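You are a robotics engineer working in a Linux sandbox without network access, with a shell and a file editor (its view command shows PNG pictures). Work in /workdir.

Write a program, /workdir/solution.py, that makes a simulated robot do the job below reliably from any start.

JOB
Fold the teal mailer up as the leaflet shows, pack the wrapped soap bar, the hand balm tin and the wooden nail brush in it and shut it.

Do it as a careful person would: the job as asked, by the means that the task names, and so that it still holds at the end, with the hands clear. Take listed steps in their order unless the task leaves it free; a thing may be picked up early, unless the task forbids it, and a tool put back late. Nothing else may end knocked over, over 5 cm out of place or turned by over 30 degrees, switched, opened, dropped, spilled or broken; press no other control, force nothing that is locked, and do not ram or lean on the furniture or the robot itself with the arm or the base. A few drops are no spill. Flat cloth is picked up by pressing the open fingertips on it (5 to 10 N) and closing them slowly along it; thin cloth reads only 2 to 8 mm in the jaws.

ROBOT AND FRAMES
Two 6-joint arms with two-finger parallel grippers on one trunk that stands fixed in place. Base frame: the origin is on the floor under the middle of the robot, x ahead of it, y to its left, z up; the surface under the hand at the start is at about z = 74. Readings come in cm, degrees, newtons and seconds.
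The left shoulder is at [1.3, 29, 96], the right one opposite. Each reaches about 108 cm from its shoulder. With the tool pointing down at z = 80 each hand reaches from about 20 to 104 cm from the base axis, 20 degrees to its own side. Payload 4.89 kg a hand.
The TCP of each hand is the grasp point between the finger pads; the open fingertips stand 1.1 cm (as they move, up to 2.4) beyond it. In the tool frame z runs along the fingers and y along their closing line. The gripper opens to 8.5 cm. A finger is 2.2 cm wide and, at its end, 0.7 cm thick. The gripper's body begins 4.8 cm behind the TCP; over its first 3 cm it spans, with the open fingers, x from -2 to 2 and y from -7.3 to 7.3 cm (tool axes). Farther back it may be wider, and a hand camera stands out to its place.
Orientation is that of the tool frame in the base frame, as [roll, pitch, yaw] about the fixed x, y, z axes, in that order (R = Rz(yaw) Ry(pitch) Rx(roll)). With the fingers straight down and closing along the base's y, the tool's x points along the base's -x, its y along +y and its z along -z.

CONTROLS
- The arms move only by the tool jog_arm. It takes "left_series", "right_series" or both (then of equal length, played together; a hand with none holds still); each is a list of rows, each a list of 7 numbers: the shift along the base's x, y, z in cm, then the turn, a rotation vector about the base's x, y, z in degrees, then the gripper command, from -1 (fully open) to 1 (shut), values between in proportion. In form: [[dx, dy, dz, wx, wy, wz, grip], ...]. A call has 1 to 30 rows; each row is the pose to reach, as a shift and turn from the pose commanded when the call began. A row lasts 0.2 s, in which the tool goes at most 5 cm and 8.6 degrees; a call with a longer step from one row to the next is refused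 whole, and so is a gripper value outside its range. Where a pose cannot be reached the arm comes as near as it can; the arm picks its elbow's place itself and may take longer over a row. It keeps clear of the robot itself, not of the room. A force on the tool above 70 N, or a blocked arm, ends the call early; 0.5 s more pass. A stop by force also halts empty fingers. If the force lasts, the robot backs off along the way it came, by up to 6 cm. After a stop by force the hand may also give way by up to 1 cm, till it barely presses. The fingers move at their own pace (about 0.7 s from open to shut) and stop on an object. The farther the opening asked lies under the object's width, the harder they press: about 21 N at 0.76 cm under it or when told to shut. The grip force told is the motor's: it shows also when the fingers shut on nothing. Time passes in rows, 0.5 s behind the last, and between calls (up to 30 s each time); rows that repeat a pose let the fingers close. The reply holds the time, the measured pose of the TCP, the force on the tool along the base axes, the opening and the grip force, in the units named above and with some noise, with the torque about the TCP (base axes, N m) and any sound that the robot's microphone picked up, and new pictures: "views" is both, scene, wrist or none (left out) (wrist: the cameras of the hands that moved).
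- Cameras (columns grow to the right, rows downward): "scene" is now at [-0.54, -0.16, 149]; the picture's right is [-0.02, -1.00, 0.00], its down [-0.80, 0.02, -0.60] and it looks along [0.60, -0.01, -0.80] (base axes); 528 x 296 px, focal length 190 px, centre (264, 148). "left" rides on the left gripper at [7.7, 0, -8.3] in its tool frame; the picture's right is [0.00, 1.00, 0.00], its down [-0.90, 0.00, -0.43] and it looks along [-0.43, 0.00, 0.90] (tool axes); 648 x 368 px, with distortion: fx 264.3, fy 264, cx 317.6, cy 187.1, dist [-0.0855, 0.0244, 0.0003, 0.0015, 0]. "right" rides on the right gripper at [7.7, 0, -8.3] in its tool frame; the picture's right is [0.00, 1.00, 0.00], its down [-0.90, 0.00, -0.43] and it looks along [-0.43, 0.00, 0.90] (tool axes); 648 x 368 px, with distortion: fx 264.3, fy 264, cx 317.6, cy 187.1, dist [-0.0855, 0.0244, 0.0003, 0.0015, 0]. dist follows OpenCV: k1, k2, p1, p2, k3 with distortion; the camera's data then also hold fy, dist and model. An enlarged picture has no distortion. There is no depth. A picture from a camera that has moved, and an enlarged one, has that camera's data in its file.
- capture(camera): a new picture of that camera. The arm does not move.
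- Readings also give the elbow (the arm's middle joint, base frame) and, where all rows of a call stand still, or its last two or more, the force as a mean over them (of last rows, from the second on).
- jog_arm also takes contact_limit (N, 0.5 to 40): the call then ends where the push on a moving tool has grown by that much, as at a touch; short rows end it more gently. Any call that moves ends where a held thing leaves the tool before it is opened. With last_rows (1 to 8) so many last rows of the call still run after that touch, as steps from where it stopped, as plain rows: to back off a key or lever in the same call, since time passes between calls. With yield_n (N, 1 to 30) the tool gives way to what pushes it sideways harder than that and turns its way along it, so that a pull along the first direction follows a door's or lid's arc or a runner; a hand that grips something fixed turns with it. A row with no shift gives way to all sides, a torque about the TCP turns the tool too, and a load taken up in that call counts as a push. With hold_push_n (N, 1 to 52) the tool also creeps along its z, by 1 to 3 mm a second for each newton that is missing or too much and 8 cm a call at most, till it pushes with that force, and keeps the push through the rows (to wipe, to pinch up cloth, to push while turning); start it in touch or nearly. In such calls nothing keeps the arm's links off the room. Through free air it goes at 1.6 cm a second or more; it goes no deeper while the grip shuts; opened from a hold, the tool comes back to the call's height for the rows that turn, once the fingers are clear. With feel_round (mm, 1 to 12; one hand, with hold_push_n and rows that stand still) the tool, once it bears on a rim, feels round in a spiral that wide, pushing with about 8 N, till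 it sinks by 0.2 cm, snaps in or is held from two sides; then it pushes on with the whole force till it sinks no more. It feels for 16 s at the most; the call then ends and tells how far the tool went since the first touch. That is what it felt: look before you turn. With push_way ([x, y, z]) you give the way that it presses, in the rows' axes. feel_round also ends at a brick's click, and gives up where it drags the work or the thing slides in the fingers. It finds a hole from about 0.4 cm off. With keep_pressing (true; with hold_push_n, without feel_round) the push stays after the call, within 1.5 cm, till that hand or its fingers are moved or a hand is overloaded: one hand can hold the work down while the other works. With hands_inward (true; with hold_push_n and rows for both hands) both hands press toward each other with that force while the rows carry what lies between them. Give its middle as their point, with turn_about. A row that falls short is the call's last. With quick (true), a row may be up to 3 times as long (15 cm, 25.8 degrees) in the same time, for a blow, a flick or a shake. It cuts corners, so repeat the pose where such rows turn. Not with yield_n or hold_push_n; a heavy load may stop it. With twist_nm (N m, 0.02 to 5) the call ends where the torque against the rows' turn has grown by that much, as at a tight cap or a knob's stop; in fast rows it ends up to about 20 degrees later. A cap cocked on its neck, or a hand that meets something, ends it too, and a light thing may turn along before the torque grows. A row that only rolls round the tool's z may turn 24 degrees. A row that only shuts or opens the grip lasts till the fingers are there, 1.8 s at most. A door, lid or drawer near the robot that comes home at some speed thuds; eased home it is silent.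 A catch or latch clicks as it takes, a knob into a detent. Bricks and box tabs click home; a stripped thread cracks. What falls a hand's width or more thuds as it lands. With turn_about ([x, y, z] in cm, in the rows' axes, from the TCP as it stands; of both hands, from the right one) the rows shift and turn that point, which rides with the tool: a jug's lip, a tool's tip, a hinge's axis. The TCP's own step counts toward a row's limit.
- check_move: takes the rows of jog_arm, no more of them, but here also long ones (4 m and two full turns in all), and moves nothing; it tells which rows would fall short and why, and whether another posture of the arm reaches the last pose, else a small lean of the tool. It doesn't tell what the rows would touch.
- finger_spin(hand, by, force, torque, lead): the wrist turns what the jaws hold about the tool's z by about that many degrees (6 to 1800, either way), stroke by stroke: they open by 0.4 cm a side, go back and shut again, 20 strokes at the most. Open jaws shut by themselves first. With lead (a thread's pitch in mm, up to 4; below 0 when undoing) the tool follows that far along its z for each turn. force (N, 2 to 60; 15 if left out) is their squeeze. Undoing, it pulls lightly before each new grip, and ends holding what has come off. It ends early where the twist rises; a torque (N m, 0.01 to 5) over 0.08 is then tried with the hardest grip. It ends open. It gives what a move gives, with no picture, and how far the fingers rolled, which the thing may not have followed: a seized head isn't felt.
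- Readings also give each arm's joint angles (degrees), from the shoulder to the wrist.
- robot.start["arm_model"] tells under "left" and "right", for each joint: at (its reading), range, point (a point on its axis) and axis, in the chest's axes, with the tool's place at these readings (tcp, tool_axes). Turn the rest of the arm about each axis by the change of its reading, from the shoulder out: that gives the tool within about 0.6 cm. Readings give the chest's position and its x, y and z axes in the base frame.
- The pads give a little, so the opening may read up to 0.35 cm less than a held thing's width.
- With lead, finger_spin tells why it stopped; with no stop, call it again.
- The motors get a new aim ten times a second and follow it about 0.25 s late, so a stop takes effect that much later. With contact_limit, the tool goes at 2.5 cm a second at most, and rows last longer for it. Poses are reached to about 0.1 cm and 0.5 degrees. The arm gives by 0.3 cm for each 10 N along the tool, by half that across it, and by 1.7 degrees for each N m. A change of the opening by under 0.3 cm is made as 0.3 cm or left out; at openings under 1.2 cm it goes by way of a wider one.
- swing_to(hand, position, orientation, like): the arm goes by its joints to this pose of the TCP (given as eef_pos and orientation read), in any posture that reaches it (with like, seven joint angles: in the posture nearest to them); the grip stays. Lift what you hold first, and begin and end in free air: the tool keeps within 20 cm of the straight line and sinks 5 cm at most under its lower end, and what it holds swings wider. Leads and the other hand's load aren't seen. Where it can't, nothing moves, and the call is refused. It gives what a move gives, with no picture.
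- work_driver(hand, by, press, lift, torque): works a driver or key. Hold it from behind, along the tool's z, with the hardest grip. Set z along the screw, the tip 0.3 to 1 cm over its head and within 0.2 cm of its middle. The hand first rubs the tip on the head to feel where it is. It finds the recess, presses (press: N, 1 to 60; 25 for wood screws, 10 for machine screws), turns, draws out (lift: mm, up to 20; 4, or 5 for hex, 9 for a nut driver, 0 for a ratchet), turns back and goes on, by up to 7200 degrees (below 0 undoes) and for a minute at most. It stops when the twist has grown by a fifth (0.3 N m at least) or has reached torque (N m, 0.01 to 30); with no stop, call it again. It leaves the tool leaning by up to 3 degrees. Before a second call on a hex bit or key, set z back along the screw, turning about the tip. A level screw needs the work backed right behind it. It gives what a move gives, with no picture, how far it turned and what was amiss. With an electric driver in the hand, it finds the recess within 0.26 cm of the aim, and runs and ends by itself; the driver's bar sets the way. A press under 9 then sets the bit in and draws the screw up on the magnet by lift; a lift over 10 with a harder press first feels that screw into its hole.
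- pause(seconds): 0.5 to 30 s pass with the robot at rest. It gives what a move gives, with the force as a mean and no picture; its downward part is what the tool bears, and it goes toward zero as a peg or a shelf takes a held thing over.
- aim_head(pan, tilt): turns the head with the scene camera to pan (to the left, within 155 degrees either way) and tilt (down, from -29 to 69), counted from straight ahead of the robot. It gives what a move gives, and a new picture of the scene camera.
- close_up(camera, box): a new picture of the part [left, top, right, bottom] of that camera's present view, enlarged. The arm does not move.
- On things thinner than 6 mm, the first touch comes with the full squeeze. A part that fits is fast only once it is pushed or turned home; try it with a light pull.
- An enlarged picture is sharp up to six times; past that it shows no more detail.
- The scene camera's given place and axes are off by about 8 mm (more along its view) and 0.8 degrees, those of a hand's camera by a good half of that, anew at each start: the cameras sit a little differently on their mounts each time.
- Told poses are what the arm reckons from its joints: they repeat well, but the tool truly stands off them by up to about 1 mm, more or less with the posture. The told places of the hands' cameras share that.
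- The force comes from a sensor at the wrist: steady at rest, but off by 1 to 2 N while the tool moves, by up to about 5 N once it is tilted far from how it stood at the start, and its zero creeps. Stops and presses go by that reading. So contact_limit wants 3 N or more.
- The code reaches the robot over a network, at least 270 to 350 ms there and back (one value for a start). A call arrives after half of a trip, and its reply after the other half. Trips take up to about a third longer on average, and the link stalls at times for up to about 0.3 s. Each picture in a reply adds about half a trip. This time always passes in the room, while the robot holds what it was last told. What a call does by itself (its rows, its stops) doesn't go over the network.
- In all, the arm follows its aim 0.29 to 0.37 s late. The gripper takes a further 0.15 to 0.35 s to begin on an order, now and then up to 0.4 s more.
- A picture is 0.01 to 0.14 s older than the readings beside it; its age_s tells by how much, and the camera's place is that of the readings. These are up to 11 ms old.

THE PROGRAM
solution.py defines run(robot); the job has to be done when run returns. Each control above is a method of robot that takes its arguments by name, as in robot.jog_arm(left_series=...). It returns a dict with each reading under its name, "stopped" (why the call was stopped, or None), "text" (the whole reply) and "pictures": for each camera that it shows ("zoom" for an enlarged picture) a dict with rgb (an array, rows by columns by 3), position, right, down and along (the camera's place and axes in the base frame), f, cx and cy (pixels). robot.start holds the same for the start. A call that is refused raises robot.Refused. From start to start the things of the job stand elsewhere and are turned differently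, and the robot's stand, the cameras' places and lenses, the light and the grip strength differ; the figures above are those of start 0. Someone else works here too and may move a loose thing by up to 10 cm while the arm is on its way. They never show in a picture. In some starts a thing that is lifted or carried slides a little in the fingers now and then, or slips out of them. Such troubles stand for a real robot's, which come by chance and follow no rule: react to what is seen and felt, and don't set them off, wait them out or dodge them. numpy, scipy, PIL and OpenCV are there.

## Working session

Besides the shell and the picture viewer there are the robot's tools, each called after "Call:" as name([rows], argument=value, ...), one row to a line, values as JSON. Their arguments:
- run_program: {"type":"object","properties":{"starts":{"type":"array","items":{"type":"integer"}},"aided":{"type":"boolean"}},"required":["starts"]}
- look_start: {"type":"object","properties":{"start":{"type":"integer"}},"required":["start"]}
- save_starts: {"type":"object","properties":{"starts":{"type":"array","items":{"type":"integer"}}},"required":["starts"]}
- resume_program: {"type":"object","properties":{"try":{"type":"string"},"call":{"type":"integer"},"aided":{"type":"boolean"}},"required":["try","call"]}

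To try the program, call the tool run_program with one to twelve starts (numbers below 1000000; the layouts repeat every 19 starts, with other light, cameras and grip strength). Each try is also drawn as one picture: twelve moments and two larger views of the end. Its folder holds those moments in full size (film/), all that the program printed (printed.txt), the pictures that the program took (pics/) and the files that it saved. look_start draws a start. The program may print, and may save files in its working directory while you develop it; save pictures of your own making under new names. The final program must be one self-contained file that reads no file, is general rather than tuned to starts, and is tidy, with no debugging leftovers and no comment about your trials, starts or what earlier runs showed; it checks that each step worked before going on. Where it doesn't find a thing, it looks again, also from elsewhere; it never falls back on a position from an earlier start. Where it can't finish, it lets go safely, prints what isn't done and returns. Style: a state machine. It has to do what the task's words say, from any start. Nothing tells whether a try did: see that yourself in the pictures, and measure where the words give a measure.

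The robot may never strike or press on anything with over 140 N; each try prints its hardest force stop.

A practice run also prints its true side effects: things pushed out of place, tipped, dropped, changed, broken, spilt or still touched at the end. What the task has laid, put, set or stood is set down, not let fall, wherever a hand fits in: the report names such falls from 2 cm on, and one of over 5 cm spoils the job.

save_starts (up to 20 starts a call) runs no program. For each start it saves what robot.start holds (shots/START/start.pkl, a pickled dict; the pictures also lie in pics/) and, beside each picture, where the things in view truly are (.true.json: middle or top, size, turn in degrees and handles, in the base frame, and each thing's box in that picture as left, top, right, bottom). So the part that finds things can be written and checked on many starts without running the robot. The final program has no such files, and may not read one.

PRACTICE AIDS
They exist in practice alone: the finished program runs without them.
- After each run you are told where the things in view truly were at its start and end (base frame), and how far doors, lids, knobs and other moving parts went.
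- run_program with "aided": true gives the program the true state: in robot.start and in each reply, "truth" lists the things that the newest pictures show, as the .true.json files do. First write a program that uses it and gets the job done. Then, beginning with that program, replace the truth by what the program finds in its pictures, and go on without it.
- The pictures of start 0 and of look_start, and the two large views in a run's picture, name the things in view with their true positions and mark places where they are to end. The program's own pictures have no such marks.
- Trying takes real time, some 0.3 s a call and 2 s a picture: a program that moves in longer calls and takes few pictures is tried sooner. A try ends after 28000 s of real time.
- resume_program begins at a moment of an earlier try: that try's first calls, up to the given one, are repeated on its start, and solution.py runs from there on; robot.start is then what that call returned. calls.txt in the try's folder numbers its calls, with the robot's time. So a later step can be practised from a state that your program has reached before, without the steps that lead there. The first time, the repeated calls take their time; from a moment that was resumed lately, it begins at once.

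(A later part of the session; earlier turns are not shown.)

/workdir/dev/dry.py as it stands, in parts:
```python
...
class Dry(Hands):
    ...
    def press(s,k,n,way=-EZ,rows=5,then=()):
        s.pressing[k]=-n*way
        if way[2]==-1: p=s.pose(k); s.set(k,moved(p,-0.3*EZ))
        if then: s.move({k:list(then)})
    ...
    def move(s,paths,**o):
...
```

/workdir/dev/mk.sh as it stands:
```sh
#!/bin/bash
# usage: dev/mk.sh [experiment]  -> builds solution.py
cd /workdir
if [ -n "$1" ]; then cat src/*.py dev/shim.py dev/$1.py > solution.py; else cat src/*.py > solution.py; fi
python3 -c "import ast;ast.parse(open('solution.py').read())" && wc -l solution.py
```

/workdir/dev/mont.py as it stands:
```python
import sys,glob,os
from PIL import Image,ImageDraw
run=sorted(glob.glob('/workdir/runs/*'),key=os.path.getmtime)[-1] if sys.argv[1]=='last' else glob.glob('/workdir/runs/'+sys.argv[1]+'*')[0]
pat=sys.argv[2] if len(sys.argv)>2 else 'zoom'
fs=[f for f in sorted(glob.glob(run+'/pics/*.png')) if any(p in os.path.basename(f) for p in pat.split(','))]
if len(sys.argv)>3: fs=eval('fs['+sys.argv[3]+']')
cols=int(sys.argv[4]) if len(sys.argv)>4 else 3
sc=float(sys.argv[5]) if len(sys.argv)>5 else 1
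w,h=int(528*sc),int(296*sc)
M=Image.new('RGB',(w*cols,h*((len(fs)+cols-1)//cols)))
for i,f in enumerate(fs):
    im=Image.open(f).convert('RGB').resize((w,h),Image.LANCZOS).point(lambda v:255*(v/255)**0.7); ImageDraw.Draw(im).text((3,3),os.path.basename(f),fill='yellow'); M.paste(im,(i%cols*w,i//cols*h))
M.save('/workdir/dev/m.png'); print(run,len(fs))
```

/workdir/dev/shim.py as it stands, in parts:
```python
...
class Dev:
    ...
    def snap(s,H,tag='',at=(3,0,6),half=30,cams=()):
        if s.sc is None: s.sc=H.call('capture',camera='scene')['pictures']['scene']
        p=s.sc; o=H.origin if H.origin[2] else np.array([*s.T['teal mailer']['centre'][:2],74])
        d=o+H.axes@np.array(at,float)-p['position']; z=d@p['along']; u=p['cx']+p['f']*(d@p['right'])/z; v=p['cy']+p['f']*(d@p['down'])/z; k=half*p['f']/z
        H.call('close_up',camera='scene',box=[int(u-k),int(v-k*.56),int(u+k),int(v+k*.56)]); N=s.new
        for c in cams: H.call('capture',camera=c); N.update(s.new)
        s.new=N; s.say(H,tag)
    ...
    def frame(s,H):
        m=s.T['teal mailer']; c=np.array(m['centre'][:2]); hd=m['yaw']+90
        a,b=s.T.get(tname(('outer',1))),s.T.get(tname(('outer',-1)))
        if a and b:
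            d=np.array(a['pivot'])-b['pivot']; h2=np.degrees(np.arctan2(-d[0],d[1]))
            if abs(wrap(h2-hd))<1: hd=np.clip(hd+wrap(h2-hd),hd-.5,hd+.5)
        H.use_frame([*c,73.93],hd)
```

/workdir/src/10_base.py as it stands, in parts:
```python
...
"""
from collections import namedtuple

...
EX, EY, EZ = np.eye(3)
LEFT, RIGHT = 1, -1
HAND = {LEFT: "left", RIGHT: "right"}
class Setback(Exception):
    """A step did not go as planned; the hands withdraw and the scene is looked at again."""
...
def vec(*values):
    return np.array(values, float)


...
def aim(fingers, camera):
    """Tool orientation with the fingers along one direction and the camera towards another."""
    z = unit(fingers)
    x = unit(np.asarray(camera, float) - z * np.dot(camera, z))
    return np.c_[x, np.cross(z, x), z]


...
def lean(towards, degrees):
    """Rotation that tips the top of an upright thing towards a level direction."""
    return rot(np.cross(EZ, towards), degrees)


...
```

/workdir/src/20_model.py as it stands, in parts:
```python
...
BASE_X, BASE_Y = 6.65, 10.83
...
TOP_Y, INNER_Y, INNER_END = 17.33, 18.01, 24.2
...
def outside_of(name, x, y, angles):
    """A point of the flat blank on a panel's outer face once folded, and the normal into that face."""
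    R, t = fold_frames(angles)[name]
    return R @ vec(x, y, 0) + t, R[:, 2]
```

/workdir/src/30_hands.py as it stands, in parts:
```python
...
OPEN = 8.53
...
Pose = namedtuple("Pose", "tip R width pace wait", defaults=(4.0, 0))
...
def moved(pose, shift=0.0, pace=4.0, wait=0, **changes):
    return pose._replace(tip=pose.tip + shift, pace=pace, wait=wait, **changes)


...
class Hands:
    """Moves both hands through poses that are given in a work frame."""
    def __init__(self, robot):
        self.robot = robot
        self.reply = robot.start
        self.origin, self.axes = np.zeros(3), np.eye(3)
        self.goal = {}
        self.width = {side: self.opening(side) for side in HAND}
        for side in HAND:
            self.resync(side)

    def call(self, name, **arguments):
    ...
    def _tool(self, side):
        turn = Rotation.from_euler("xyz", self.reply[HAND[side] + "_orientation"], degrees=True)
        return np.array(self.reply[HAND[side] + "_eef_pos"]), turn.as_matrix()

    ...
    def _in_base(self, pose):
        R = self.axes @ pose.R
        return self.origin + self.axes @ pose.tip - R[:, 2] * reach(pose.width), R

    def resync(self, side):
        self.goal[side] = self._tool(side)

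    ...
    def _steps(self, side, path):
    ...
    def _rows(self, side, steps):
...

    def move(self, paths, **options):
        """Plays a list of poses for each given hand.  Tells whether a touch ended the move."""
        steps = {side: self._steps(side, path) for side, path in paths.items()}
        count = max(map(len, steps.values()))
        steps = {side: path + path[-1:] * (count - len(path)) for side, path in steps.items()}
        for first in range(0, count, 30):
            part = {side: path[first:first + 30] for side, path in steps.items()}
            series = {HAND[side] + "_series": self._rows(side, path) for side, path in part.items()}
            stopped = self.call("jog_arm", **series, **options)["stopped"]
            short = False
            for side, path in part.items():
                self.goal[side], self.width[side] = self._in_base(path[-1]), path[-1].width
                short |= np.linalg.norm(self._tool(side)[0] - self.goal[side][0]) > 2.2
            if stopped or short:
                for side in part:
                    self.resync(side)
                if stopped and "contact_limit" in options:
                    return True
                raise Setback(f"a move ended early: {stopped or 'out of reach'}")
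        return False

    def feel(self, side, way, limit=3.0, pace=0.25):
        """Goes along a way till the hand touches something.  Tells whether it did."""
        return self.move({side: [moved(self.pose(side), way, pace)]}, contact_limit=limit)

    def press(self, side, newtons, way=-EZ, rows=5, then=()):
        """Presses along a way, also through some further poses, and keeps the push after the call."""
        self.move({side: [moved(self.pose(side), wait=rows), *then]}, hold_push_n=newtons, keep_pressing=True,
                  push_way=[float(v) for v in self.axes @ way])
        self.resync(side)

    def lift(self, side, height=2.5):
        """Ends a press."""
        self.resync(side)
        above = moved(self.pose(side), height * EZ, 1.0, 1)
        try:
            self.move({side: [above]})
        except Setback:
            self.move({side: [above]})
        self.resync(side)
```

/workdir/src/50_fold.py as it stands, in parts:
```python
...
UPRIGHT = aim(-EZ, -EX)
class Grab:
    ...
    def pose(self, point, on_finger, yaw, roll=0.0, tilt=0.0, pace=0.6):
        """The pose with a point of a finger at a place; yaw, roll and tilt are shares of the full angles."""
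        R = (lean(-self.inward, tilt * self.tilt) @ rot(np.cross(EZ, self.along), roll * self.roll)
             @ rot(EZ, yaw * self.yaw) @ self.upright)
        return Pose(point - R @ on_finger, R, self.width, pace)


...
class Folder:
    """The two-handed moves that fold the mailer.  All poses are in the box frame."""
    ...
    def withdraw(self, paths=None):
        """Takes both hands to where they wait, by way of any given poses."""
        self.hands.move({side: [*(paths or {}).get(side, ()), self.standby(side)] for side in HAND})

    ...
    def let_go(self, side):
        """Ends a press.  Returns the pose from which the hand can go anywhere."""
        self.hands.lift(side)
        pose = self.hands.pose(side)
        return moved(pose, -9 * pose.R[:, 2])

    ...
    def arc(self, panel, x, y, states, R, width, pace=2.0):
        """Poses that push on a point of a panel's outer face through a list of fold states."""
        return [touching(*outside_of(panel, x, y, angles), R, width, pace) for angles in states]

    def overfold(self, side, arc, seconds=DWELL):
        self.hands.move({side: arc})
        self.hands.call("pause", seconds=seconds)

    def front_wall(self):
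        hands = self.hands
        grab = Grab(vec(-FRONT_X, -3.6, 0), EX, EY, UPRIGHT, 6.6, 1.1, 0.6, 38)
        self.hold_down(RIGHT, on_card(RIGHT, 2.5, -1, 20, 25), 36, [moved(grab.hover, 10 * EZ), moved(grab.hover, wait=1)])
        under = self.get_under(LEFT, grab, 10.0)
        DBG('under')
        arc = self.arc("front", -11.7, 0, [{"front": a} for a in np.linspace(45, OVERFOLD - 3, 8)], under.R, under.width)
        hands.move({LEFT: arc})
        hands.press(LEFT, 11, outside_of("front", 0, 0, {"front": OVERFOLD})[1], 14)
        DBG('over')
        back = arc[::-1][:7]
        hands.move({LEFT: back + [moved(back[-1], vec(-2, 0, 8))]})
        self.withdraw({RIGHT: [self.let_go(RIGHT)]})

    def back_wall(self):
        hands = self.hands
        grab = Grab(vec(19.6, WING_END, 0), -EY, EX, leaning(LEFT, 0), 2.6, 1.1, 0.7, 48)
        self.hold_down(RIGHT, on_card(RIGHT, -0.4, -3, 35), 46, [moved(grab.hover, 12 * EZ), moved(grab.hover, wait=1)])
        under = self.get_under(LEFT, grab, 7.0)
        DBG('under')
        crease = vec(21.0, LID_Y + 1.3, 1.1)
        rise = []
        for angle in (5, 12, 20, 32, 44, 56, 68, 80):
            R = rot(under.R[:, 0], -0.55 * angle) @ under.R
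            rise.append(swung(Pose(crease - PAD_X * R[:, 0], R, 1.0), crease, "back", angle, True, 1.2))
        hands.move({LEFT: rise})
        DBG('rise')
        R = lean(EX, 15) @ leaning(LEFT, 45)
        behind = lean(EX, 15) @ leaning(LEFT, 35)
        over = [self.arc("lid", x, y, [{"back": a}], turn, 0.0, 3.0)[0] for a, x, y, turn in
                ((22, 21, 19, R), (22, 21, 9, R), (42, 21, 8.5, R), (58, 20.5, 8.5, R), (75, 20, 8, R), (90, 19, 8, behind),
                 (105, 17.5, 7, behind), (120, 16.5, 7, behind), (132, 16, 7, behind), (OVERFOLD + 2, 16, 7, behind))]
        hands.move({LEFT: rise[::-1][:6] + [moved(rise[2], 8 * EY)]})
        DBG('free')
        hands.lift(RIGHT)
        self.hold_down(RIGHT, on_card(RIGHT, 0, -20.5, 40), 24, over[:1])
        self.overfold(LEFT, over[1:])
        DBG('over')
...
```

```bash
cd /workdir && python3 - <<'E'
s=open('src/50_fold.py').read()
i=s.index('        hands.move({side: arc})\n        DBG(\'up\')')
s=s[:i]+'''        hands.move({side: arc})
        DBG('up')
        hands.move({side: arc[:2:-1] + [moved(arc[3], vec(0, side * 5, 1))]})
        DBG('free')

    def square_walls(self, side):
        """Draws the front and back wall upright by bearing on the corners of one side's ears and closing the fingers."""
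        hands = self.hands
        spot = Pose(vec(0, side * 11.3, 6.9), aim(-EZ, side * EY), 8.4)
        hands.move({side: [moved(hands.pose(side), 10 * EZ), moved(spot, 4 * EZ), moved(spot, 0.4 * EZ, wait=1)]})
        DBG('over ears')
        hands.press(side, 8, rows=7)
        on = hands.pose(side)
        hands.press(side, 8, rows=0, then=[moved(on, vec(0, 0, -0.2 * k), width=8.4 - 1.2 * k, wait=1) for k in (1, 2, 3)])

    def roll_side(self, side, square):
        hands = self.hands
        outer, top, inner = ((name, side) for name in ("outer", "top", "inner"))

        def turned(tilt):
            return lean(-EX, 10) @ lean(side * EY, tilt) @ UPRIGHT

        def pushing(angles, pace=1.5):
            R = turned(48)
            point, _ = outside_of(inner, -0.5, side * 22.0, angles)
            return Pose(point + R[:, 1] * np.sign(R[1, 1]) * side * (OPEN / 2 + 0.2), R, OPEN, pace)

        def straddle(tilt, width, z, pace=1.0, wait=0):
            R = turned(tilt)
            return Pose(vec(-0.3, side * 11.0, z) - side * R[:, 1] * np.sign(R[1, 1]) * width / 2, R, width, pace, wait)

        start = moved(pushing({outer: 45}), vec(0, side * 2.0, 0))
        hands.move({side: [moved(start, vec(0, side * 3, 2)), start] + [pushing({outer: a}) for a in (60, 75, 88)]
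                    + [pushing({outer: 90, top: a / 2, inner: a / 2}) for a in (25, 50, 75)] + [straddle(46, 7.0, 2.0)]})
        DBG('rolled')
        if square:
            hands.lift(-side)
            self.square_walls(-side)
            DBG('drawn')
        hands.move({side: [straddle(40, 5.8, 2.2), straddle(30, 4.6, 2.3, wait=1)]})
        DBG('half')
        hands.move({side: [straddle(20, 3.4, 2.3, wait=1), straddle(10, 2.2, 2.2, wait=1)]})
        DBG('nearly')
        pinch = straddle(0, 1.0, 2.0, wait=2)
        hands.move({side: [pinch, moved(pinch, width=0.0, wait=6)]})
        DBG('squeezed')
        hands.move({side: [moved(pinch, width=3.5, wait=3), moved(pinch, -8 * pinch.R[:, 2], width=3.5)]})
        DBG('released')
        self.withdraw({-side: [self.let_go(-side)]})
'''
open('src/50_fold.py','w').write(s)
E
cat > dev/x1.py <<'E'
def run(robot):
    global DBG
    D=Dev(robot); H=Hands(D); H.width={LEFT:2.0,RIGHT:0.0}; D.snap(H); D.frame(H); F=Folder(H)
    DBG=lambda tag='',**k: D.snap(H,tag,cams=['left'],half=22)
    p=H.pose(LEFT); H.move({LEFT:[moved(p,vec(0,4,-1)),moved(p,vec(0,8,-3)),moved(p,vec(0,13,-2))]})
    F.roll_side(LEFT,True); DBG('L wall')
E
dev/mk.sh x1
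```

```text
563 solution.py
```

Call:
resume_program(try="034_start12", call=77, aided=true)

```text
start 12: the program crashed; ended at 229 s after 15 calls; force stops 0; side effects: gift box right front ear is still touched; gift box right back ear is still touched; gift box left inner is still touched; picture: runs/038_start12/film.png
truly, at the start (base frame, cm): teal mailer middle [53.2, 3.0, 74.1], turned -87.0 degrees; wrapped soap bar middle [43.5, 34.6, 75.0], turned -22.0 degrees; teal mailer inside top [53.6, 3.0, 74.3], turned -87.0 degrees; hand balm tin middle [64.5, -27.9, 74.9], turned 95.0 degrees; wooden nail brush middle [45.6, -28.2, 75.0], turned -145.0 degrees; teal mailer left inner wall middle [52.1, 24.2, 74.1], turned to 0.0 degrees (shut 90.0, open 0.0); teal mailer left wall top middle [52.2, 20.7, 74.1], turned to 0.0 degrees (shut 90.0, open 0.0); teal mailer left back ear middle [62.2, 17.0, 74.1], turned to 0.0 degrees (shut 90.0, open 0.0); teal mailer left outer wall middle [52.4, 17.1, 74.1], turned to 0.0 degrees (shut 90.0, open 0.0); teal mailer left lid wing middle [72.3, 16.2, 74.1], turned to 0.0 degrees (shut 90.0, open 0.0); teal mailer left front ear middle [42.7, 16.0, 74.1], turned to -0.0 degrees (shut 90.0, open 0.0); teal mailer right inner wall middle [54.3, -18.2, 74.1], turned to 0.0 degrees (shut 90.0, open 0.0); leaflet middle [87.0, -32.5, 87.3], turned -94.0 degrees; teal mailer right wall top middle [54.1, -14.7, 74.1], turned to 0.0 degrees (shut 90.0, open 0.0); teal mailer back wall middle [63.1, 3.5, 74.1], turned to -0.0 degrees (shut 90.0, open 0.0); teal mailer right outer wall middle [53.9, -11.1, 74.1], turned to 0.0 degrees (shut 90.0, open 0.0)
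truly, at the end (base frame, cm): teal mailer middle [53.7, 2.7, 74.1], turned -88.0 degrees; wrapped soap bar middle [43.5, 34.6, 75.0], turned -22.0 degrees; teal mailer inside top [54.1, 2.7, 74.3], turned -88.0 degrees; hand balm tin middle [64.5, -27.9, 74.9], turned 95.0 degrees; wooden nail brush middle [45.6, -28.2, 75.0], turned -145.0 degrees; teal mailer left wall top middle [53.4, 13.3, 80.9], turned to 34.5 degrees (shut 90.0, open 0.0); teal mailer left outer wall middle [53.4, 13.5, 77.4], turned to 90.1 degrees (shut 90.0, open 0.0); teal mailer left inner wall middle [53.5, 10.7, 79.0], turned to 98.1 degrees (shut 90.0, open 0.0); teal mailer left front ear middle [49.8, 13.0, 77.2], turned to 89.7 degrees (shut 90.0, open 0.0); teal mailer right front ear middle [50.5, -8.4, 77.2], turned to 80.8 degrees (shut 90.0, open 0.0); teal mailer right back ear middle [58.2, -8.3, 77.5], turned to 77.4 degrees (shut 90.0, open 0.0); teal mailer right outer wall middle [54.2, -11.4, 74.2], turned to 0.3 degrees (shut 90.0, open 0.0); teal mailer right lid wing middle [62.1, -9.2, 87.2], turned to 0.0 degrees (shut 90.0, open 0.0); teal mailer right wall top middle [54.3, -15.0, 74.2], turned to -0.2 degrees (shut 90.0, open 0.0); teal mailer left lid wing middle [60.4, 14.9, 87.3], turned to 20.9 degrees (shut 90.0, open 0.0); teal mailer front wall middle [47.2, 2.4, 77.4], turned to 91.5 degrees (shut 90.0, open 0.0)
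truly, parts that move: teal mailer left inner wall turns from 90 (shut) to 0 (open) degrees: 0 at the start, 0 to 98.1 on the way, 98.1 at the end; teal mailer left wall top turns from 90 (shut) to 0 (open) degrees: 0 at the start, 0 to 34.7 on the way, 34.5 at the end; teal mailer left back ear turns from 90 (shut) to 0 (open) degrees: 0 at the start, 0 to 100.1 on the way, 89.7 at the end; teal mailer left outer wall turns from 90 (shut) to 0 (open) degrees: 0 at the start, 0 to 93.4 on the way, 90.1 at the end; teal mailer left lid wing turns from 90 (shut) to 0 (open) degrees: 0 at the start, 0 to 22.7 on the way, 20.9 at the end; teal mailer left front ear turns from 90 (shut) to 0 (open) degrees: -0 at the start, -0 to 101.8 on the way, 89.7 at the end; teal mailer right inner wall turns from 90 (shut) to 0 (open) degrees: 0 at the start, 0 to 0 on the way, 0 at the end; teal mailer right wall top turns from 90 (shut) to 0 (open) degrees: 0 at the start, -0.3 to 0 on the way, -0.2 at the end
[2 t=201]  L [51.6 15.4 85. ] F[ 0.  1. -0.] w2.0 R [53.2 -0.1 74.4] F[-7. -5. 34.] w0.0
       front=75 back=72 fearL=86 bearL=86 wingL=23 outerL=80 topL=7 innerL=6 fearR=78 bearR=77 [53.5, 2.9, 74.1] -88.0 0
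[6 t=212] rolled L [-0.5  8.6  4.7] F[2. 1. 4.] w7.1 R [-0.3 -3.   0.5] F[-8. -5. 35.] w0.0
       front=74 back=71 fearL=102 bearL=100 wingL=23 outerL=93 topL=29 innerL=62 fearR=78 bearR=77 [53.6, 2.9, 74.1] -88.0 0
[10 t=218] over ears L [-0.5  8.6  4.6] F[-0.  1.  3.] w7.1 R [ -0.  -11.4   7.3] F[-1. -0. -1.] w8.4
       front=74 fearL=102 bearL=100 outerL=93 topL=29 innerL=64 fearR=78 bearR=77 [53.6, 2.8, 74.1] -88.0 0
[14 t=226] drawn L [-0.6  8.6  4.5] F[1. 0. 2.] w7.0 R [ -0.2 -11.3   6. ] F[-4. -1.  9.] w4.7
       fearL=90 bearL=90 wingL=21 outerL=90 topL=34 innerL=63 fearR=78 bearR=77 [53.6, 2.9, 74.1] -88.0 0
      # 15 STOP stopped in row 4 (right hand): the held thing left the tool; the commanded pose is now the measured one
Traceback (most recent call last):
  File "solution.py", line 563, in run
    F.roll_side(LEFT,True); DBG('L wall')
    ~~~~~~~~~~~^^^^^^^^^^^
  File "solution.py", line 509, in roll_side
    hands.move({side: [straddle(40, 5.8, 2.2), straddle(30, 4.6, 2.3, wait=1)]})
    ~~~~~~~~~~^^^^^^^^^^^^^^^^^^^^^^^^^^^^^^^^^^^^^^^^^^^^^^^^^^^^^^^^^^^^^^^^^^
  File "solution.py", line 252, in move
    raise Setback(f"a move ended early: {stopped or 'out of reach'}")
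<run_path>.Setback: a move ended early: stopped in row 4 (right hand): the held thing left the tool; the commanded pose is now the measured one
```

```bash
cd /workdir && python3 - <<'E'
s=open('src/30_hands.py').read()
i=s.index('    def move(self, paths'); j=s.index('    def feel(')
s=s[:i]+'''    def move(self, paths, **options):
        """Plays a list of poses for each given hand.  Tells whether a touch ended the move."""
        steps = {side: self._steps(side, path) for side, path in paths.items()}
        count = max(map(len, steps.values()))
        steps = {side: path + path[-1:] * (count - len(path)) for side, path in steps.items()}
        first = 0
        while first < count:
            part = {side: path[first:first + 30] for side, path in steps.items()}
            series = {HAND[side] + "_series": self._rows(side, path) for side, path in part.items()}
            stopped = self.call("jog_arm", **series, **options)["stopped"]
            row = re.search(r"row (\\d+)", stopped or "")
            played = int(row.group(1)) if row else 30
            short = False
            for side, path in part.items():
                last = path[:played][-1]
                self.goal[side], self.width[side] = self._in_base(last), last.width
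                short |= np.linalg.norm(self._tool(side)[0] - self.goal[side][0]) > 2.2
            if stopped or short:
                for side in HAND if stopped else part:
                    self.resync(side)
                if stopped and "left the tool" in stopped and not self.carrying:
                    played = max(played - 1, 1)
                elif stopped and "contact_limit" in options:
                    return True
                else:
                    raise Setback(f"a move ended early: {stopped or 'out of reach'}")
            first += played
        return False

'''+s[j:]
i=s.index('    def lift(')
s=s[:i]+'''    def lift(self, side, height=2.5):
        """Ends a press."""
        self.resync(side)
        self.move({side: [moved(self.pose(side), height * EZ, 1.0, 1)]})
        self.resync(side)
'''
s=s.replace("        self.goal = {}\n","        self.goal = {}\n        self.carrying = False\n")
open('src/30_hands.py','w').write(s)
s=open('src/10_base.py').read().replace("from collections","import re\nfrom collections",1); open('src/10_base.py','w').write(s)
E
dev/mk.sh x1; tail -8 runs/038_start12/calls.txt | cut -c1-150
```

```text
568 solution.py
85 218.1 s jog_arm
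86 218.5 s close_up
87 219.2 s capture
88 222.7 s jog_arm
89 226.2 s jog_arm
90 226.6 s close_up
91 227.2 s capture
92 229.1 s jog_arm
```

Call:
resume_program(try="034_start12", call=77, aided=true)

```text
start 12: the program ran to its end; ended at 256 s after 32 calls; force stops 0; side effects: none; picture: runs/039_start12/film.png
truly, at the start (base frame, cm): teal mailer middle [53.2, 3.0, 74.1], turned -87.0 degrees; wrapped soap bar middle [43.5, 34.6, 75.0], turned -22.0 degrees; teal mailer inside top [53.6, 3.0, 74.3], turned -87.0 degrees; hand balm tin middle [64.5, -27.9, 74.9], turned 95.0 degrees; wooden nail brush middle [45.6, -28.2, 75.0], turned -145.0 degrees; teal mailer left inner wall middle [52.1, 24.2, 74.1], turned to 0.0 degrees (shut 90.0, open 0.0); teal mailer left wall top middle [52.2, 20.7, 74.1], turned to 0.0 degrees (shut 90.0, open 0.0); teal mailer left back ear middle [62.2, 17.0, 74.1], turned to 0.0 degrees (shut 90.0, open 0.0); teal mailer left outer wall middle [52.4, 17.1, 74.1], turned to 0.0 degrees (shut 90.0, open 0.0); teal mailer left lid wing middle [72.3, 16.2, 74.1], turned to 0.0 degrees (shut 90.0, open 0.0); teal mailer left front ear middle [42.7, 16.0, 74.1], turned to -0.0 degrees (shut 90.0, open 0.0); teal mailer right inner wall middle [54.3, -18.2, 74.1], turned to 0.0 degrees (shut 90.0, open 0.0); leaflet middle [87.0, -32.5, 87.3], turned -94.0 degrees; teal mailer right wall top middle [54.1, -14.7, 74.1], turned to 0.0 degrees (shut 90.0, open 0.0); teal mailer back wall middle [63.1, 3.5, 74.1], turned to -0.0 degrees (shut 90.0, open 0.0); teal mailer right outer wall middle [53.9, -11.1, 74.1], turned to 0.0 degrees (shut 90.0, open 0.0)
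truly, at the end (base frame, cm): teal mailer middle [53.7, 3.3, 74.1], turned -87.0 degrees; wrapped soap bar middle [43.5, 34.6, 75.0], turned -22.0 degrees; teal mailer inside top [54.1, 3.3, 74.3], turned -87.0 degrees; hand balm tin middle [64.5, -27.9, 74.9], turned 95.0 degrees; wooden nail brush middle [45.6, -28.2, 75.0], turned -145.0 degrees; teal mailer left wall top middle [52.8, 18.1, 79.7], turned to 30.7 degrees (shut 90.0, open 0.0); teal mailer left inner wall middle [53.0, 15.3, 81.3], turned to 72.1 degrees (shut 90.0, open 0.0); teal mailer left lid wing middle [61.7, 15.8, 87.2], turned to 22.6 degrees (shut 90.0, open 0.0); teal mailer right inner wall middle [55.0, -17.9, 74.3], turned to 0.2 degrees (shut 90.0, open 0.0); teal mailer right lid wing middle [64.0, -8.2, 87.0], turned to 0.0 degrees (shut 90.0, open 0.0); teal mailer left front ear middle [48.7, 14.1, 77.8], turned to 79.2 degrees (shut 90.0, open 0.0); teal mailer right front ear middle [50.0, -8.3, 77.8], turned to 72.6 degrees (shut 90.0, open 0.0); teal mailer left outer wall middle [52.9, 16.1, 76.7], turned to 52.5 degrees (shut 90.0, open 0.0); teal mailer right wall top middle [54.8, -14.3, 74.2], turned to -0.2 degrees (shut 90.0, open 0.0); teal mailer left back ear middle [57.5, 14.7, 77.9], turned to 77.6 degrees (shut 90.0, open 0.0); teal mailer right outer wall middle [54.5, -10.8, 74.2], turned to 0.6 degrees (shut 90.0, open 0.0)
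truly, parts that move: teal mailer left inner wall turns from 90 (shut) to 0 (open) degrees: 0 at the start, 0 to 123.6 on the way, 72.1 at the end; teal mailer left wall top turns from 90 (shut) to 0 (open) degrees: 0 at the start, 0 to 57.8 on the way, 30.7 at the end; teal mailer left back ear turns from 90 (shut) to 0 (open) degrees: 0 at the start, 0 to 100 on the way, 77.6 at the end; teal mailer left outer wall turns from 90 (shut) to 0 (open) degrees: 0 at the start, 0 to 93.4 on the way, 52.5 at the end; teal mailer left lid wing turns from 90 (shut) to 0 (open) degrees: 0 at the start, 0 to 22.7 on the way, 22.6 at the end; teal mailer left front ear turns from 90 (shut) to 0 (open) degrees: -0 at the start, -0 to 101.7 on the way, 79.2 at the end; teal mailer right inner wall turns from 90 (shut) to 0 (open) degrees: 0 at the start, 0 to 0.2 on the way, 0.2 at the end; teal mailer right wall top turns from 90 (shut) to 0 (open) degrees: 0 at the start, -0.3 to 0 on the way, -0.2 at the end
[2 t=201]  L [51.6 15.4 85. ] F[ 0.  1. -0.] w2.0 R [53.2 -0.1 74.4] F[-7. -5. 34.] w0.0
       front=75 back=72 fearL=86 bearL=86 wingL=23 outerL=80 topL=7 innerL=6 fearR=78 bearR=77 [53.5, 2.9, 74.1] -88.0 0
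[6 t=212] rolled L [-0.6  8.6  4.6] F[2. 2. 5.] w7.1 R [-0.3 -3.   0.5] F[-8. -5. 35.] w0.0
       front=74 back=71 fearL=102 bearL=100 wingL=23 outerL=93 topL=29 innerL=62 fearR=78 bearR=77 [53.6, 2.8, 74.1] -88.0 0
[10 t=218] over ears L [-0.6  8.6  4.5] F[0. 1. 3.] w7.1 R [ -0.1 -11.3   7.3] F[-1. -0. -0.] w8.4
       front=74 fearL=102 bearL=100 outerL=93 topL=29 innerL=64 fearR=78 bearR=77 [53.6, 2.8, 74.1] -88.0 0
      # 12 STOP stopped in row 6 (right hand): the held thing left the tool; the commanded pose is now the measured one
[15 t=228] drawn L [-0.6  8.6  4.5] F[ 1. -0.  1.] w7.0 R [  0.1 -11.3   6.1] F[-2. -1.  9.] w4.8
       front=92 fearL=90 bearL=90 outerL=90 topL=33 innerL=63 fearR=78 bearR=77 [53.8, 2.9, 74.1] -87.0 0
[18 t=231] half L [-0.4  9.   3.5] F[ 0. -1.  3.] w4.7 R [  0.1 -11.2   6.1] F[-1.  0.  8.] w4.8
       front=92 fearL=90 bearL=90 outerL=90 topL=35 innerL=97 fearR=80 bearR=77 [53.8, 2.7, 74.1] -87.0 0
      # 19 STOP stopped in row 6 (left hand): the held thing left the tool; the commanded pose is now the measured one
[22 t=237] nearly L [-0.3  9.9  2.5] F[ 0. -4.  4.] w2.2 R [  0.1 -11.2   6.1] F[-1.  0.  8.] w4.8
       front=91 fearL=90 bearL=90 outerL=90 topL=43 innerL=123 fearR=80 bearR=77 [53.9, 2.7, 74.1] -87.0 0
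[25 t=242] squeezed L [-0.2 10.5  2.2] F[-1. -3.  7.] w0.9 R [  0.1 -11.2   6.1] F[-1.  1.  8.] w4.8
       front=91 fearL=90 bearL=90 outerL=90 topL=58 innerL=122 fearR=78 bearR=77 [53.9, 2.9, 74.1] -88.0 0
[28 t=246] released L [-1.7 10.5  9.9] F[-0. -0.  1.] w3.5 R [  0.1 -11.2   6.1] F[-0.  1.  7.] w4.8
       fearL=88 bearL=81 wingL=23 outerL=53 topL=31 innerL=72 fearR=76 bearR=77 outerR=2 [53.7, 3.3, 74.5] -87.0 2
[32 t=254] L wall L [-6.1 27.  20. ] F[-0.  0. -1.] w0.0 R [ -6.  -27.   19.9] F[-1. -0.  0.] w0.0
       fearL=79 bearL=78 wingL=23 outerL=52 topL=31 innerL=72 fearR=73 [53.7, 3.3, 74.1] -87.0 0
```

```bash
cd /workdir && python3 dev/mont.py last zoom,left 7:15 4 0.95; ls runs/039_start12/pics | tr '\n' ' '
```

```text
/workdir/runs/039_start12 8
108_scene.json 108_scene.png 109_zoom.json 109_zoom.png 113_zoom.json 113_zoom.png 114_left.json 114_left.png 117_zoom.json 117_zoom.png 118_left.json 118_left.png 123_zoom.json 123_zoom.png 124_left.json 124_left.png 126_zoom.json 126_zoom.png 127_left.json 127_left.png 130_zoom.json 130_zoom.png 131_left.json 131_left.png 134_zoom.json 134_zoom.png 135_left.json 135_left.png 137_zoom.json 137_zoom.png 138_left.json 138_left.png 142_zoom.json 142_zoom.png 143_left.json 143_left.png 
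```

View /workdir/dev/m.png

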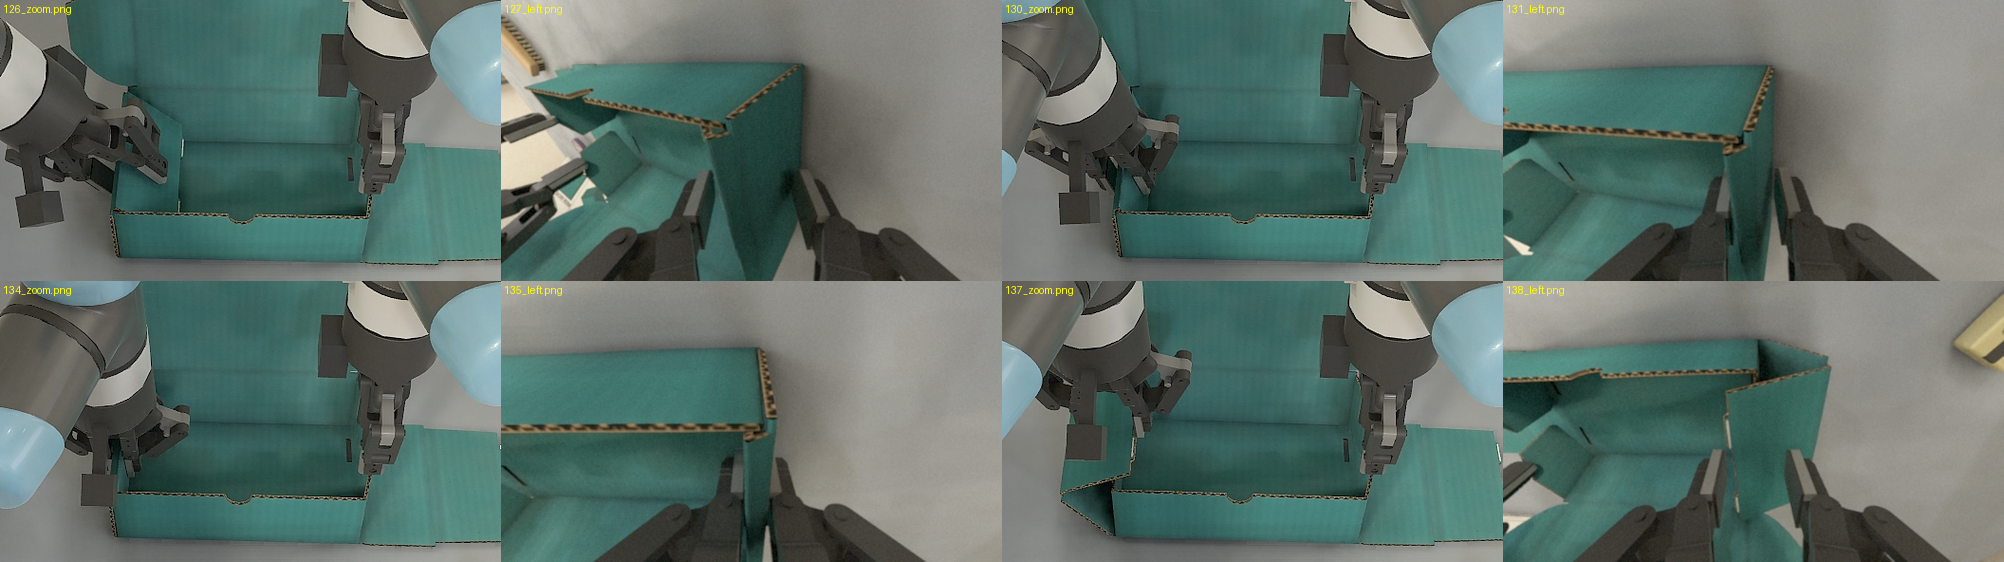

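```bash
cd /workdir && sed -n '94,106p' runs/039_start12/calls.txt | cut -c1-100
cat > dev/x1.py <<'E'
def run(robot):
    global DBG
    D=Dev(robot); H=Hands(D); H.width={LEFT:0.0,RIGHT:4.8}; D.snap(H); D.frame(H); F=Folder(H)
    DBG=lambda tag='',**k: D.snap(H,tag,cams=['left'],half=22)
    for i in range(3):
        H.move({LEFT:[moved(H.pose(LEFT),-0.6*EZ,0.2,2)]}); DBG('down')
    p=H.pose(LEFT)
    H.move({LEFT:[moved(p,width=3.5,wait=3),moved(p,-8*p.R[:,2],width=3.5)]}); DBG('released')
    F.withdraw({RIGHT:[F.let_go(RIGHT)]}); DBG('end')
E
dev/mk.sh x1
```

```text
94 231.9 s close_up
95 232.5 s capture
96 235.4 s jog_arm
97 236.7 s jog_arm
98 237.1 s close_up
99 237.7 s capture
100 241.6 s jog_arm
101 242.1 s close_up
102 242.6 s capture
103 246.1 s jog_arm
104 246.6 s close_up
105 247.2 s capture
106 249.2 s jog_arm
571 solution.py
```

Call:
resume_program(try="039_start12", call=100, aided=true)

```text
start 12: the program ran to its end; ended at 266 s after 18 calls; force stops 0; side effects: none; picture: runs/040_start12/film.png
truly, at the start (base frame, cm): teal mailer middle [53.2, 3.0, 74.1], turned -87.0 degrees; wrapped soap bar middle [43.5, 34.6, 75.0], turned -22.0 degrees; teal mailer inside top [53.6, 3.0, 74.3], turned -87.0 degrees; hand balm tin middle [64.5, -27.9, 74.9], turned 95.0 degrees; wooden nail brush middle [45.6, -28.2, 75.0], turned -145.0 degrees; teal mailer left inner wall middle [52.1, 24.2, 74.1], turned to 0.0 degrees (shut 90.0, open 0.0); teal mailer left wall top middle [52.2, 20.7, 74.1], turned to 0.0 degrees (shut 90.0, open 0.0); teal mailer left back ear middle [62.2, 17.0, 74.1], turned to 0.0 degrees (shut 90.0, open 0.0); teal mailer left outer wall middle [52.4, 17.1, 74.1], turned to 0.0 degrees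 (shut 90.0, open 0.0); teal mailer left lid wing middle [72.3, 16.2, 74.1], turned to 0.0 degrees (shut 90.0, open 0.0); teal mailer left front ear middle [42.7, 16.0, 74.1], turned to -0.0 degrees (shut 90.0, open 0.0); teal mailer right inner wall middle [54.3, -18.2, 74.1], turned to 0.0 degrees (shut 90.0, open 0.0); leaflet middle [87.0, -32.5, 87.3], turned -94.0 degrees; teal mailer right wall top middle [54.1, -14.7, 74.1], turned to 0.0 degrees (shut 90.0, open 0.0); teal mailer back wall middle [63.1, 3.5, 74.1], turned to -0.0 degrees (shut 90.0, open 0.0); teal mailer right outer wall middle [53.9, -11.1, 74.1], turned to 0.0 degrees (shut 90.0, open 0.0)
truly, at the end (base frame, cm): teal mailer middle [53.8, 3.0, 74.1], turned -86.0 degrees; wrapped soap bar middle [43.5, 34.6, 75.0], turned -22.0 degrees; teal mailer inside top [54.2, 3.0, 74.3], turned -86.0 degrees; hand balm tin middle [64.5, -27.9, 74.9], turned 95.0 degrees; wooden nail brush middle [45.6, -28.2, 75.0], turned -145.0 degrees; teal mailer left wall top middle [52.9, 17.7, 79.7], turned to 35.2 degrees (shut 90.0, open 0.0); teal mailer left inner wall middle [53.0, 14.7, 81.1], turned to 72.3 degrees (shut 90.0, open 0.0); teal mailer left lid wing middle [61.7, 15.4, 87.2], turned to 22.6 degrees (shut 90.0, open 0.0); teal mailer right inner wall middle [55.1, -18.2, 74.2], turned to 0.2 degrees (shut 90.0, open 0.0); teal mailer right lid wing middle [64.1, -8.5, 86.9], turned to 0.0 degrees (shut 90.0, open 0.0); teal mailer left front ear middle [48.8, 13.7, 77.8], turned to 79.4 degrees (shut 90.0, open 0.0); teal mailer right front ear middle [50.1, -8.4, 77.8], turned to 76.8 degrees (shut 90.0, open 0.0); teal mailer left outer wall middle [53.0, 15.7, 76.8], turned to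 53.2 degrees (shut 90.0, open 0.0); teal mailer right wall top middle [54.9, -14.7, 74.2], turned to -0.2 degrees (shut 90.0, open 0.0); teal mailer left back ear middle [57.6, 14.4, 77.9], turned to 77.9 degrees (shut 90.0, open 0.0); teal mailer right outer wall middle [54.6, -11.1, 74.2], turned to 0.5 degrees (shut 90.0, open 0.0)
truly, parts that move: teal mailer left inner wall turns from 90 (shut) to 0 (open) degrees: 0 at the start, 0 to 123.6 on the way, 72.3 at the end; teal mailer left wall top turns from 90 (shut) to 0 (open) degrees: 0 at the start, 0 to 62.1 on the way, 35.2 at the end; teal mailer left back ear turns from 90 (shut) to 0 (open) degrees: 0 at the start, 0 to 100 on the way, 77.9 at the end; teal mailer left outer wall turns from 90 (shut) to 0 (open) degrees: 0 at the start, 0 to 93.4 on the way, 53.2 at the end; teal mailer left lid wing turns from 90 (shut) to 0 (open) degrees: 0 at the start, 0 to 22.7 on the way, 22.6 at the end; teal mailer left front ear turns from 90 (shut) to 0 (open) degrees: -0 at the start, -0 to 101.7 on the way, 79.4 at the end; teal mailer right inner wall turns from 90 (shut) to 0 (open) degrees: 0 at the start, 0 to 0.2 on the way, 0.2 at the end; teal mailer right wall top turns from 90 (shut) to 0 (open) degrees: 0 at the start, -0.2 to 0 on the way, -0.2 at the end
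[2 t=242]  L [52.9 13.4 76.2] F[-1. -3.  7.] w0.9 R [53.9 -8.3 80. ] F[-1.  1.  8.] w4.8
       front=91 fearL=90 bearL=90 outerL=90 topL=58 innerL=122 fearR=78 bearR=77 [53.9, 2.9, 74.1] -88.0 0
[5 t=245] down L [-0.5 10.5  2.2] F[-4. -0. 20.] w0.9 R [ -0.5 -11.2   6.1] F[-1.  1.  8.] w4.8
       front=91 fearL=90 bearL=90 outerL=90 topL=59 innerL=121 fearR=78 bearR=77 [53.9, 2.9, 74.1] -88.0 0
[8 t=248] down L [-0.5 10.5  2.2] F[-7.  2. 35.] w0.9 R [ -0.5 -11.2   6.1] F[-1.  1.  8.] w4.8
       front=91 fearL=90 bearL=90 outerL=90 topL=60 innerL=120 fearR=78 bearR=77 [53.9, 2.9, 74.1] -88.0 0
[11 t=251] down L [-0.5 10.5  2. ] F[-10.   3.  47.] w0.9 R [ -0.5 -11.2   6.1] F[-1.  1.  7.] w4.8
       front=91 fearL=90 bearL=90 outerL=90 topL=62 innerL=118 fearR=78 bearR=77 [53.9, 2.9, 74.1] -88.0 0
[14 t=258] released L [-2.  10.6  8.1] F[-0.  1.  0.] w3.5 R [ -0.4 -11.2   6.1] F[0. 0. 7.] w4.8
       fearL=89 bearL=87 wingL=23 outerL=77 topL=36 innerL=75 fearR=78 bearR=77 outerR=3 [53.7, 3.3, 74.8] -87.0 3
[18 t=265] end L [-6.1 27.  19.8] F[ 0. -0.  0.] w0.0 R [ -6.  -26.9  20. ] F[ 0. -1. -0.] w0.0
       fearL=79 bearL=78 wingL=23 outerL=53 topL=35 innerL=72 fearR=77 [53.8, 3.0, 74.1] -86.0 0
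```

```bash
cd /workdir
python3 - <<'E'
s=open('src/50_fold.py').read()
i=s.index('    def roll_side')
s=s[:i]+'''    def roll_side(self, side, square):
        hands = self.hands
        outer, top, inner = ((name, side) for name in ("outer", "top", "inner"))

        def pushing(angles, down, tilt, width=None, pace=1.0, wait=0):
            """The inner fingertip on the inner wall, so far down from its crease; with no width, the other one on the outer wall."""
            R = lean(-EX, 10) @ lean(side * EY, tilt) @ UPRIGHT
            across = R[:, 1] * np.sign(R[1, 1]) * side
            point, _ = outside_of(inner, -0.5, side * (INNER_Y + down), dict(zip((outer, top, inner), angles)))
            if width is None:
                width = (BASE_Y + 0.15 - abs(point[1])) / abs(across[1])
            return Pose(point + across * width / 2, R, width, pace, wait)

        start = pushing((35, 0, 0), 2.3, 48, 4.5, 2.0)
        start = moved(start, vec(0, side * 1.0, 0))
        hands.move({side: [moved(start, vec(0, side * 6, 1)), start]
                    + [pushing(angles, 2.3, 48, 4.5, 1.5) for angles in
                       ((50, 0, 0), (65, 0, 0), (80, 0, 0), (90, 5, 5), (90, 20, 20), (90, 30, 38))]
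                    + [pushing((90, 33, 58), 2.3, 48)]})
        DBG('rolled')
        if square:
            hands.lift(-side)
            self.square_walls(-side)
            DBG('drawn')
        hands.move({side: [pushing((90, 55, 60), 2.8, 46, pace=0.5), pushing((90, 75, 62), 3.3, 36, pace=0.5, wait=1)]})
        DBG('half')
        hands.move({side: [pushing((90, 90, 66), 3.9, 18, pace=0.5, wait=1)]})
        DBG('more')
        hands.move({side: [pushing((90, 90, 80), 4.4, 6, pace=0.5, wait=1)]})
        DBG('nearly')
        pinch = pushing((90, 90, 90), 4.7, 0, pace=0.5, wait=2)
        hands.move({side: [pinch, moved(pinch, width=0.0, wait=6)]})
        DBG('squeezed')
        hands.move({side: [moved(pinch, width=3.5, wait=3), moved(pinch, -8 * pinch.R[:, 2], width=3.5)]})
        DBG('released')
        self.withdraw({-side: [self.let_go(-side)]})
'''
open('src/50_fold.py','w').write(s)
E
cat > dev/x1.py <<'E'
def run(robot):
    global DBG
    D=Dev(robot); H=Hands(D); H.width={LEFT:2.0,RIGHT:0.0}; D.snap(H); D.frame(H); F=Folder(H)
    DBG=lambda tag='',**k: D.snap(H,tag,cams=['left'],half=22)
    p=H.pose(LEFT); H.move({LEFT:[moved(p,vec(0,4,-1)),moved(p,vec(0,8,-3)),moved(p,vec(0,13,-2))]})
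    F.roll_side(LEFT,True); DBG('L wall')
E
dev/mk.sh x1
```

```text
570 solution.py
```

Call:
resume_program(try="034_start12", call=77, aided=true)

```text
start 12: the program ran to its end; ended at 255 s after 35 calls; force stops 0; side effects: none; picture: runs/041_start12/film.png
truly, at the start (base frame, cm): teal mailer middle [53.2, 3.0, 74.1], turned -87.0 degrees; wrapped soap bar middle [43.5, 34.6, 75.0], turned -22.0 degrees; teal mailer inside top [53.6, 3.0, 74.3], turned -87.0 degrees; hand balm tin middle [64.5, -27.9, 74.9], turned 95.0 degrees; wooden nail brush middle [45.6, -28.2, 75.0], turned -145.0 degrees; teal mailer left inner wall middle [52.1, 24.2, 74.1], turned to 0.0 degrees (shut 90.0, open 0.0); teal mailer left wall top middle [52.2, 20.7, 74.1], turned to 0.0 degrees (shut 90.0, open 0.0); teal mailer left back ear middle [62.2, 17.0, 74.1], turned to 0.0 degrees (shut 90.0, open 0.0); teal mailer left outer wall middle [52.4, 17.1, 74.1], turned to 0.0 degrees (shut 90.0, open 0.0); teal mailer left lid wing middle [72.3, 16.2, 74.1], turned to 0.0 degrees (shut 90.0, open 0.0); teal mailer left front ear middle [42.7, 16.0, 74.1], turned to -0.0 degrees (shut 90.0, open 0.0); teal mailer right inner wall middle [54.3, -18.2, 74.1], turned to 0.0 degrees (shut 90.0, open 0.0); leaflet middle [87.0, -32.5, 87.3], turned -94.0 degrees; teal mailer right wall top middle [54.1, -14.7, 74.1], turned to 0.0 degrees (shut 90.0, open 0.0); teal mailer back wall middle [63.1, 3.5, 74.1], turned to -0.0 degrees (shut 90.0, open 0.0); teal mailer right outer wall middle [53.9, -11.1, 74.1], turned to 0.0 degrees (shut 90.0, open 0.0)
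truly, at the end (base frame, cm): teal mailer middle [53.4, 3.0, 74.1], turned -88.0 degrees; wrapped soap bar middle [43.5, 34.6, 75.0], turned -22.0 degrees; teal mailer inside top [53.8, 3.1, 74.3], turned -88.0 degrees; hand balm tin middle [64.5, -27.9, 74.9], turned 95.0 degrees; wooden nail brush middle [45.6, -28.2, 75.0], turned -145.0 degrees; teal mailer left wall top middle [52.8, 17.7, 79.7], turned to 45.5 degrees (shut 90.0, open 0.0); teal mailer left inner wall middle [52.9, 14.6, 81.0], turned to 63.1 degrees (shut 90.0, open 0.0); teal mailer left lid wing middle [61.8, 15.4, 87.1], turned to 18.6 degrees (shut 90.0, open 0.0); teal mailer right inner wall middle [54.3, -18.1, 74.3], turned to 0.2 degrees (shut 90.0, open 0.0); teal mailer right lid wing middle [63.6, -8.7, 86.9], turned to 0.0 degrees (shut 90.0, open 0.0); teal mailer left front ear middle [48.6, 13.9, 77.8], turned to 79.6 degrees (shut 90.0, open 0.0); teal mailer right front ear middle [49.5, -8.4, 77.8], turned to 75.5 degrees (shut 90.0, open 0.0); teal mailer left outer wall middle [52.9, 15.8, 76.8], turned to 53.6 degrees (shut 90.0, open 0.0); teal mailer right wall top middle [54.2, -14.6, 74.2], turned to -0.2 degrees (shut 90.0, open 0.0); teal mailer left back ear middle [57.4, 14.3, 77.9], turned to 78.0 degrees (shut 90.0, open 0.0); teal mailer right outer wall middle [54.0, -11.0, 74.2], turned to 0.8 degrees (shut 90.0, open 0.0)
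truly, parts that move: teal mailer left inner wall turns from 90 (shut) to 0 (open) degrees: 0 at the start, 0 to 110.3 on the way, 63.1 at the end; teal mailer left wall top turns from 90 (shut) to 0 (open) degrees: 0 at the start, 0 to 80 on the way, 45.5 at the end; teal mailer left back ear turns from 90 (shut) to 0 (open) degrees: 0 at the start, 0 to 107.4 on the way, 78 at the end; teal mailer left outer wall turns from 90 (shut) to 0 (open) degrees: 0 at the start, 0 to 95.2 on the way, 53.6 at the end; teal mailer left lid wing turns from 90 (shut) to 0 (open) degrees: 0 at the start, 0 to 22.7 on the way, 18.6 at the end; teal mailer left front ear turns from 90 (shut) to 0 (open) degrees: -0 at the start, -0 to 111.1 on the way, 79.6 at the end; teal mailer right inner wall turns from 90 (shut) to 0 (open) degrees: 0 at the start, 0 to 0.2 on the way, 0.2 at the end; teal mailer right wall top turns from 90 (shut) to 0 (open) degrees: 0 at the start, -0.3 to 0 on the way, -0.2 at the end
[2 t=201]  L [51.6 15.4 85. ] F[ 0.  1. -0.] w2.0 R [53.2 -0.1 74.4] F[-7. -5. 34.] w0.0
       front=75 back=72 fearL=86 bearL=86 wingL=23 outerL=80 topL=7 innerL=6 fearR=78 bearR=77 [53.5, 2.9, 74.1] -88.0 0
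[6 t=212] rolled L [-0.1  9.6  6.1] F[ 0.  2. 10.] w4.3 R [-0.3 -3.   0.5] F[-7. -4. 34.] w0.0
       front=74 back=71 fearL=109 bearL=106 wingL=23 outerL=95 topL=35 innerL=41 fearR=78 bearR=77 [53.5, 2.9, 74.1] -88.0 0
[10 t=217] over ears L [-0.1  9.5  6. ] F[-1.  1.  7.] w4.2 R [ -0.  -11.3   7.3] F[-1. -0. -0.] w8.4
       fearL=109 bearL=107 wingL=23 outerL=95 topL=37 innerL=41 fearR=78 bearR=77 [53.6, 2.9, 74.1] -88.0 0
      # 12 STOP stopped in row 7 (right hand): the held thing left the tool; the commanded pose is now the measured one
[15 t=226] drawn L [-0.1  9.6  6. ] F[0. 2. 2.] w4.2 R [  0.1 -11.2   6.1] F[-1. -1.  3.] w4.7
       fearL=90 bearL=90 wingL=19 outerL=90 topL=47 innerL=38 fearR=78 bearR=77 [53.6, 2.9, 74.1] -88.0 0
[18 t=230] half L [-0.3  9.4  3.4] F[-1. -2.  3.] w4.0 R [  0.1 -11.2   6. ] F[-2. -1.  7.] w4.8
       fearL=90 bearL=90 wingL=19 outerL=90 topL=68 innerL=71 fearR=78 bearR=77 [53.6, 2.9, 74.1] -88.0 0
      # 19 STOP stopped in row 4 (left hand): the held thing left the tool; the commanded pose is now the measured one
[22 t=234] more L [-0.4  9.7  2.7] F[ 0. -1.  1.] w2.7 R [  0.1 -11.2   6. ] F[-2. -0.  7.] w4.8
       fearL=90 bearL=89 wingL=19 outerL=88 topL=77 innerL=81 fearR=79 bearR=78 [53.5, 2.8, 74.1] -88.0 0
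[25 t=237] nearly L [-0.5  9.9  2.5] F[ 0. -2.  5.] w1.8 R [  0.1 -11.2   6. ] F[-1.  0.  7.] w4.8
       fearL=90 bearL=90 wingL=19 outerL=89 topL=80 innerL=89 fearR=80 bearR=78 [53.5, 2.8, 74.1] -88.0 0
[28 t=242] squeezed L [-0.4 10.4  2.5] F[-2. -2. 14.] w0.9 R [  0.1 -11.2   6. ] F[-2. -1.  8.] w4.8
       fearL=90 bearL=90 wingL=19 outerL=90 topL=70 innerL=110 fearR=79 bearR=78 [53.5, 2.8, 74.1] -88.0 0
[31 t=246] released L [-1.9 10.5  9.8] F[-0.  0.  0.] w3.5 R [  0.1 -11.2   5.9] F[-1.  1.  6.] w4.8
       fearL=89 bearL=87 wingL=19 outerL=54 topL=46 innerL=63 fearR=77 bearR=75 outerR=1 [53.4, 3.0, 74.3] -88.0 1
[35 t=254] L wall L [-6. 27. 20.] F[-0. -0. -0.] w0.0 R [ -6. -27.  20.] F[-0. -0.  0.] w0.0
       fearL=80 bearL=78 wingL=19 outerL=54 topL=46 innerL=63 fearR=76 outerR=1 [53.4, 3.0, 74.1] -88.0 0
```

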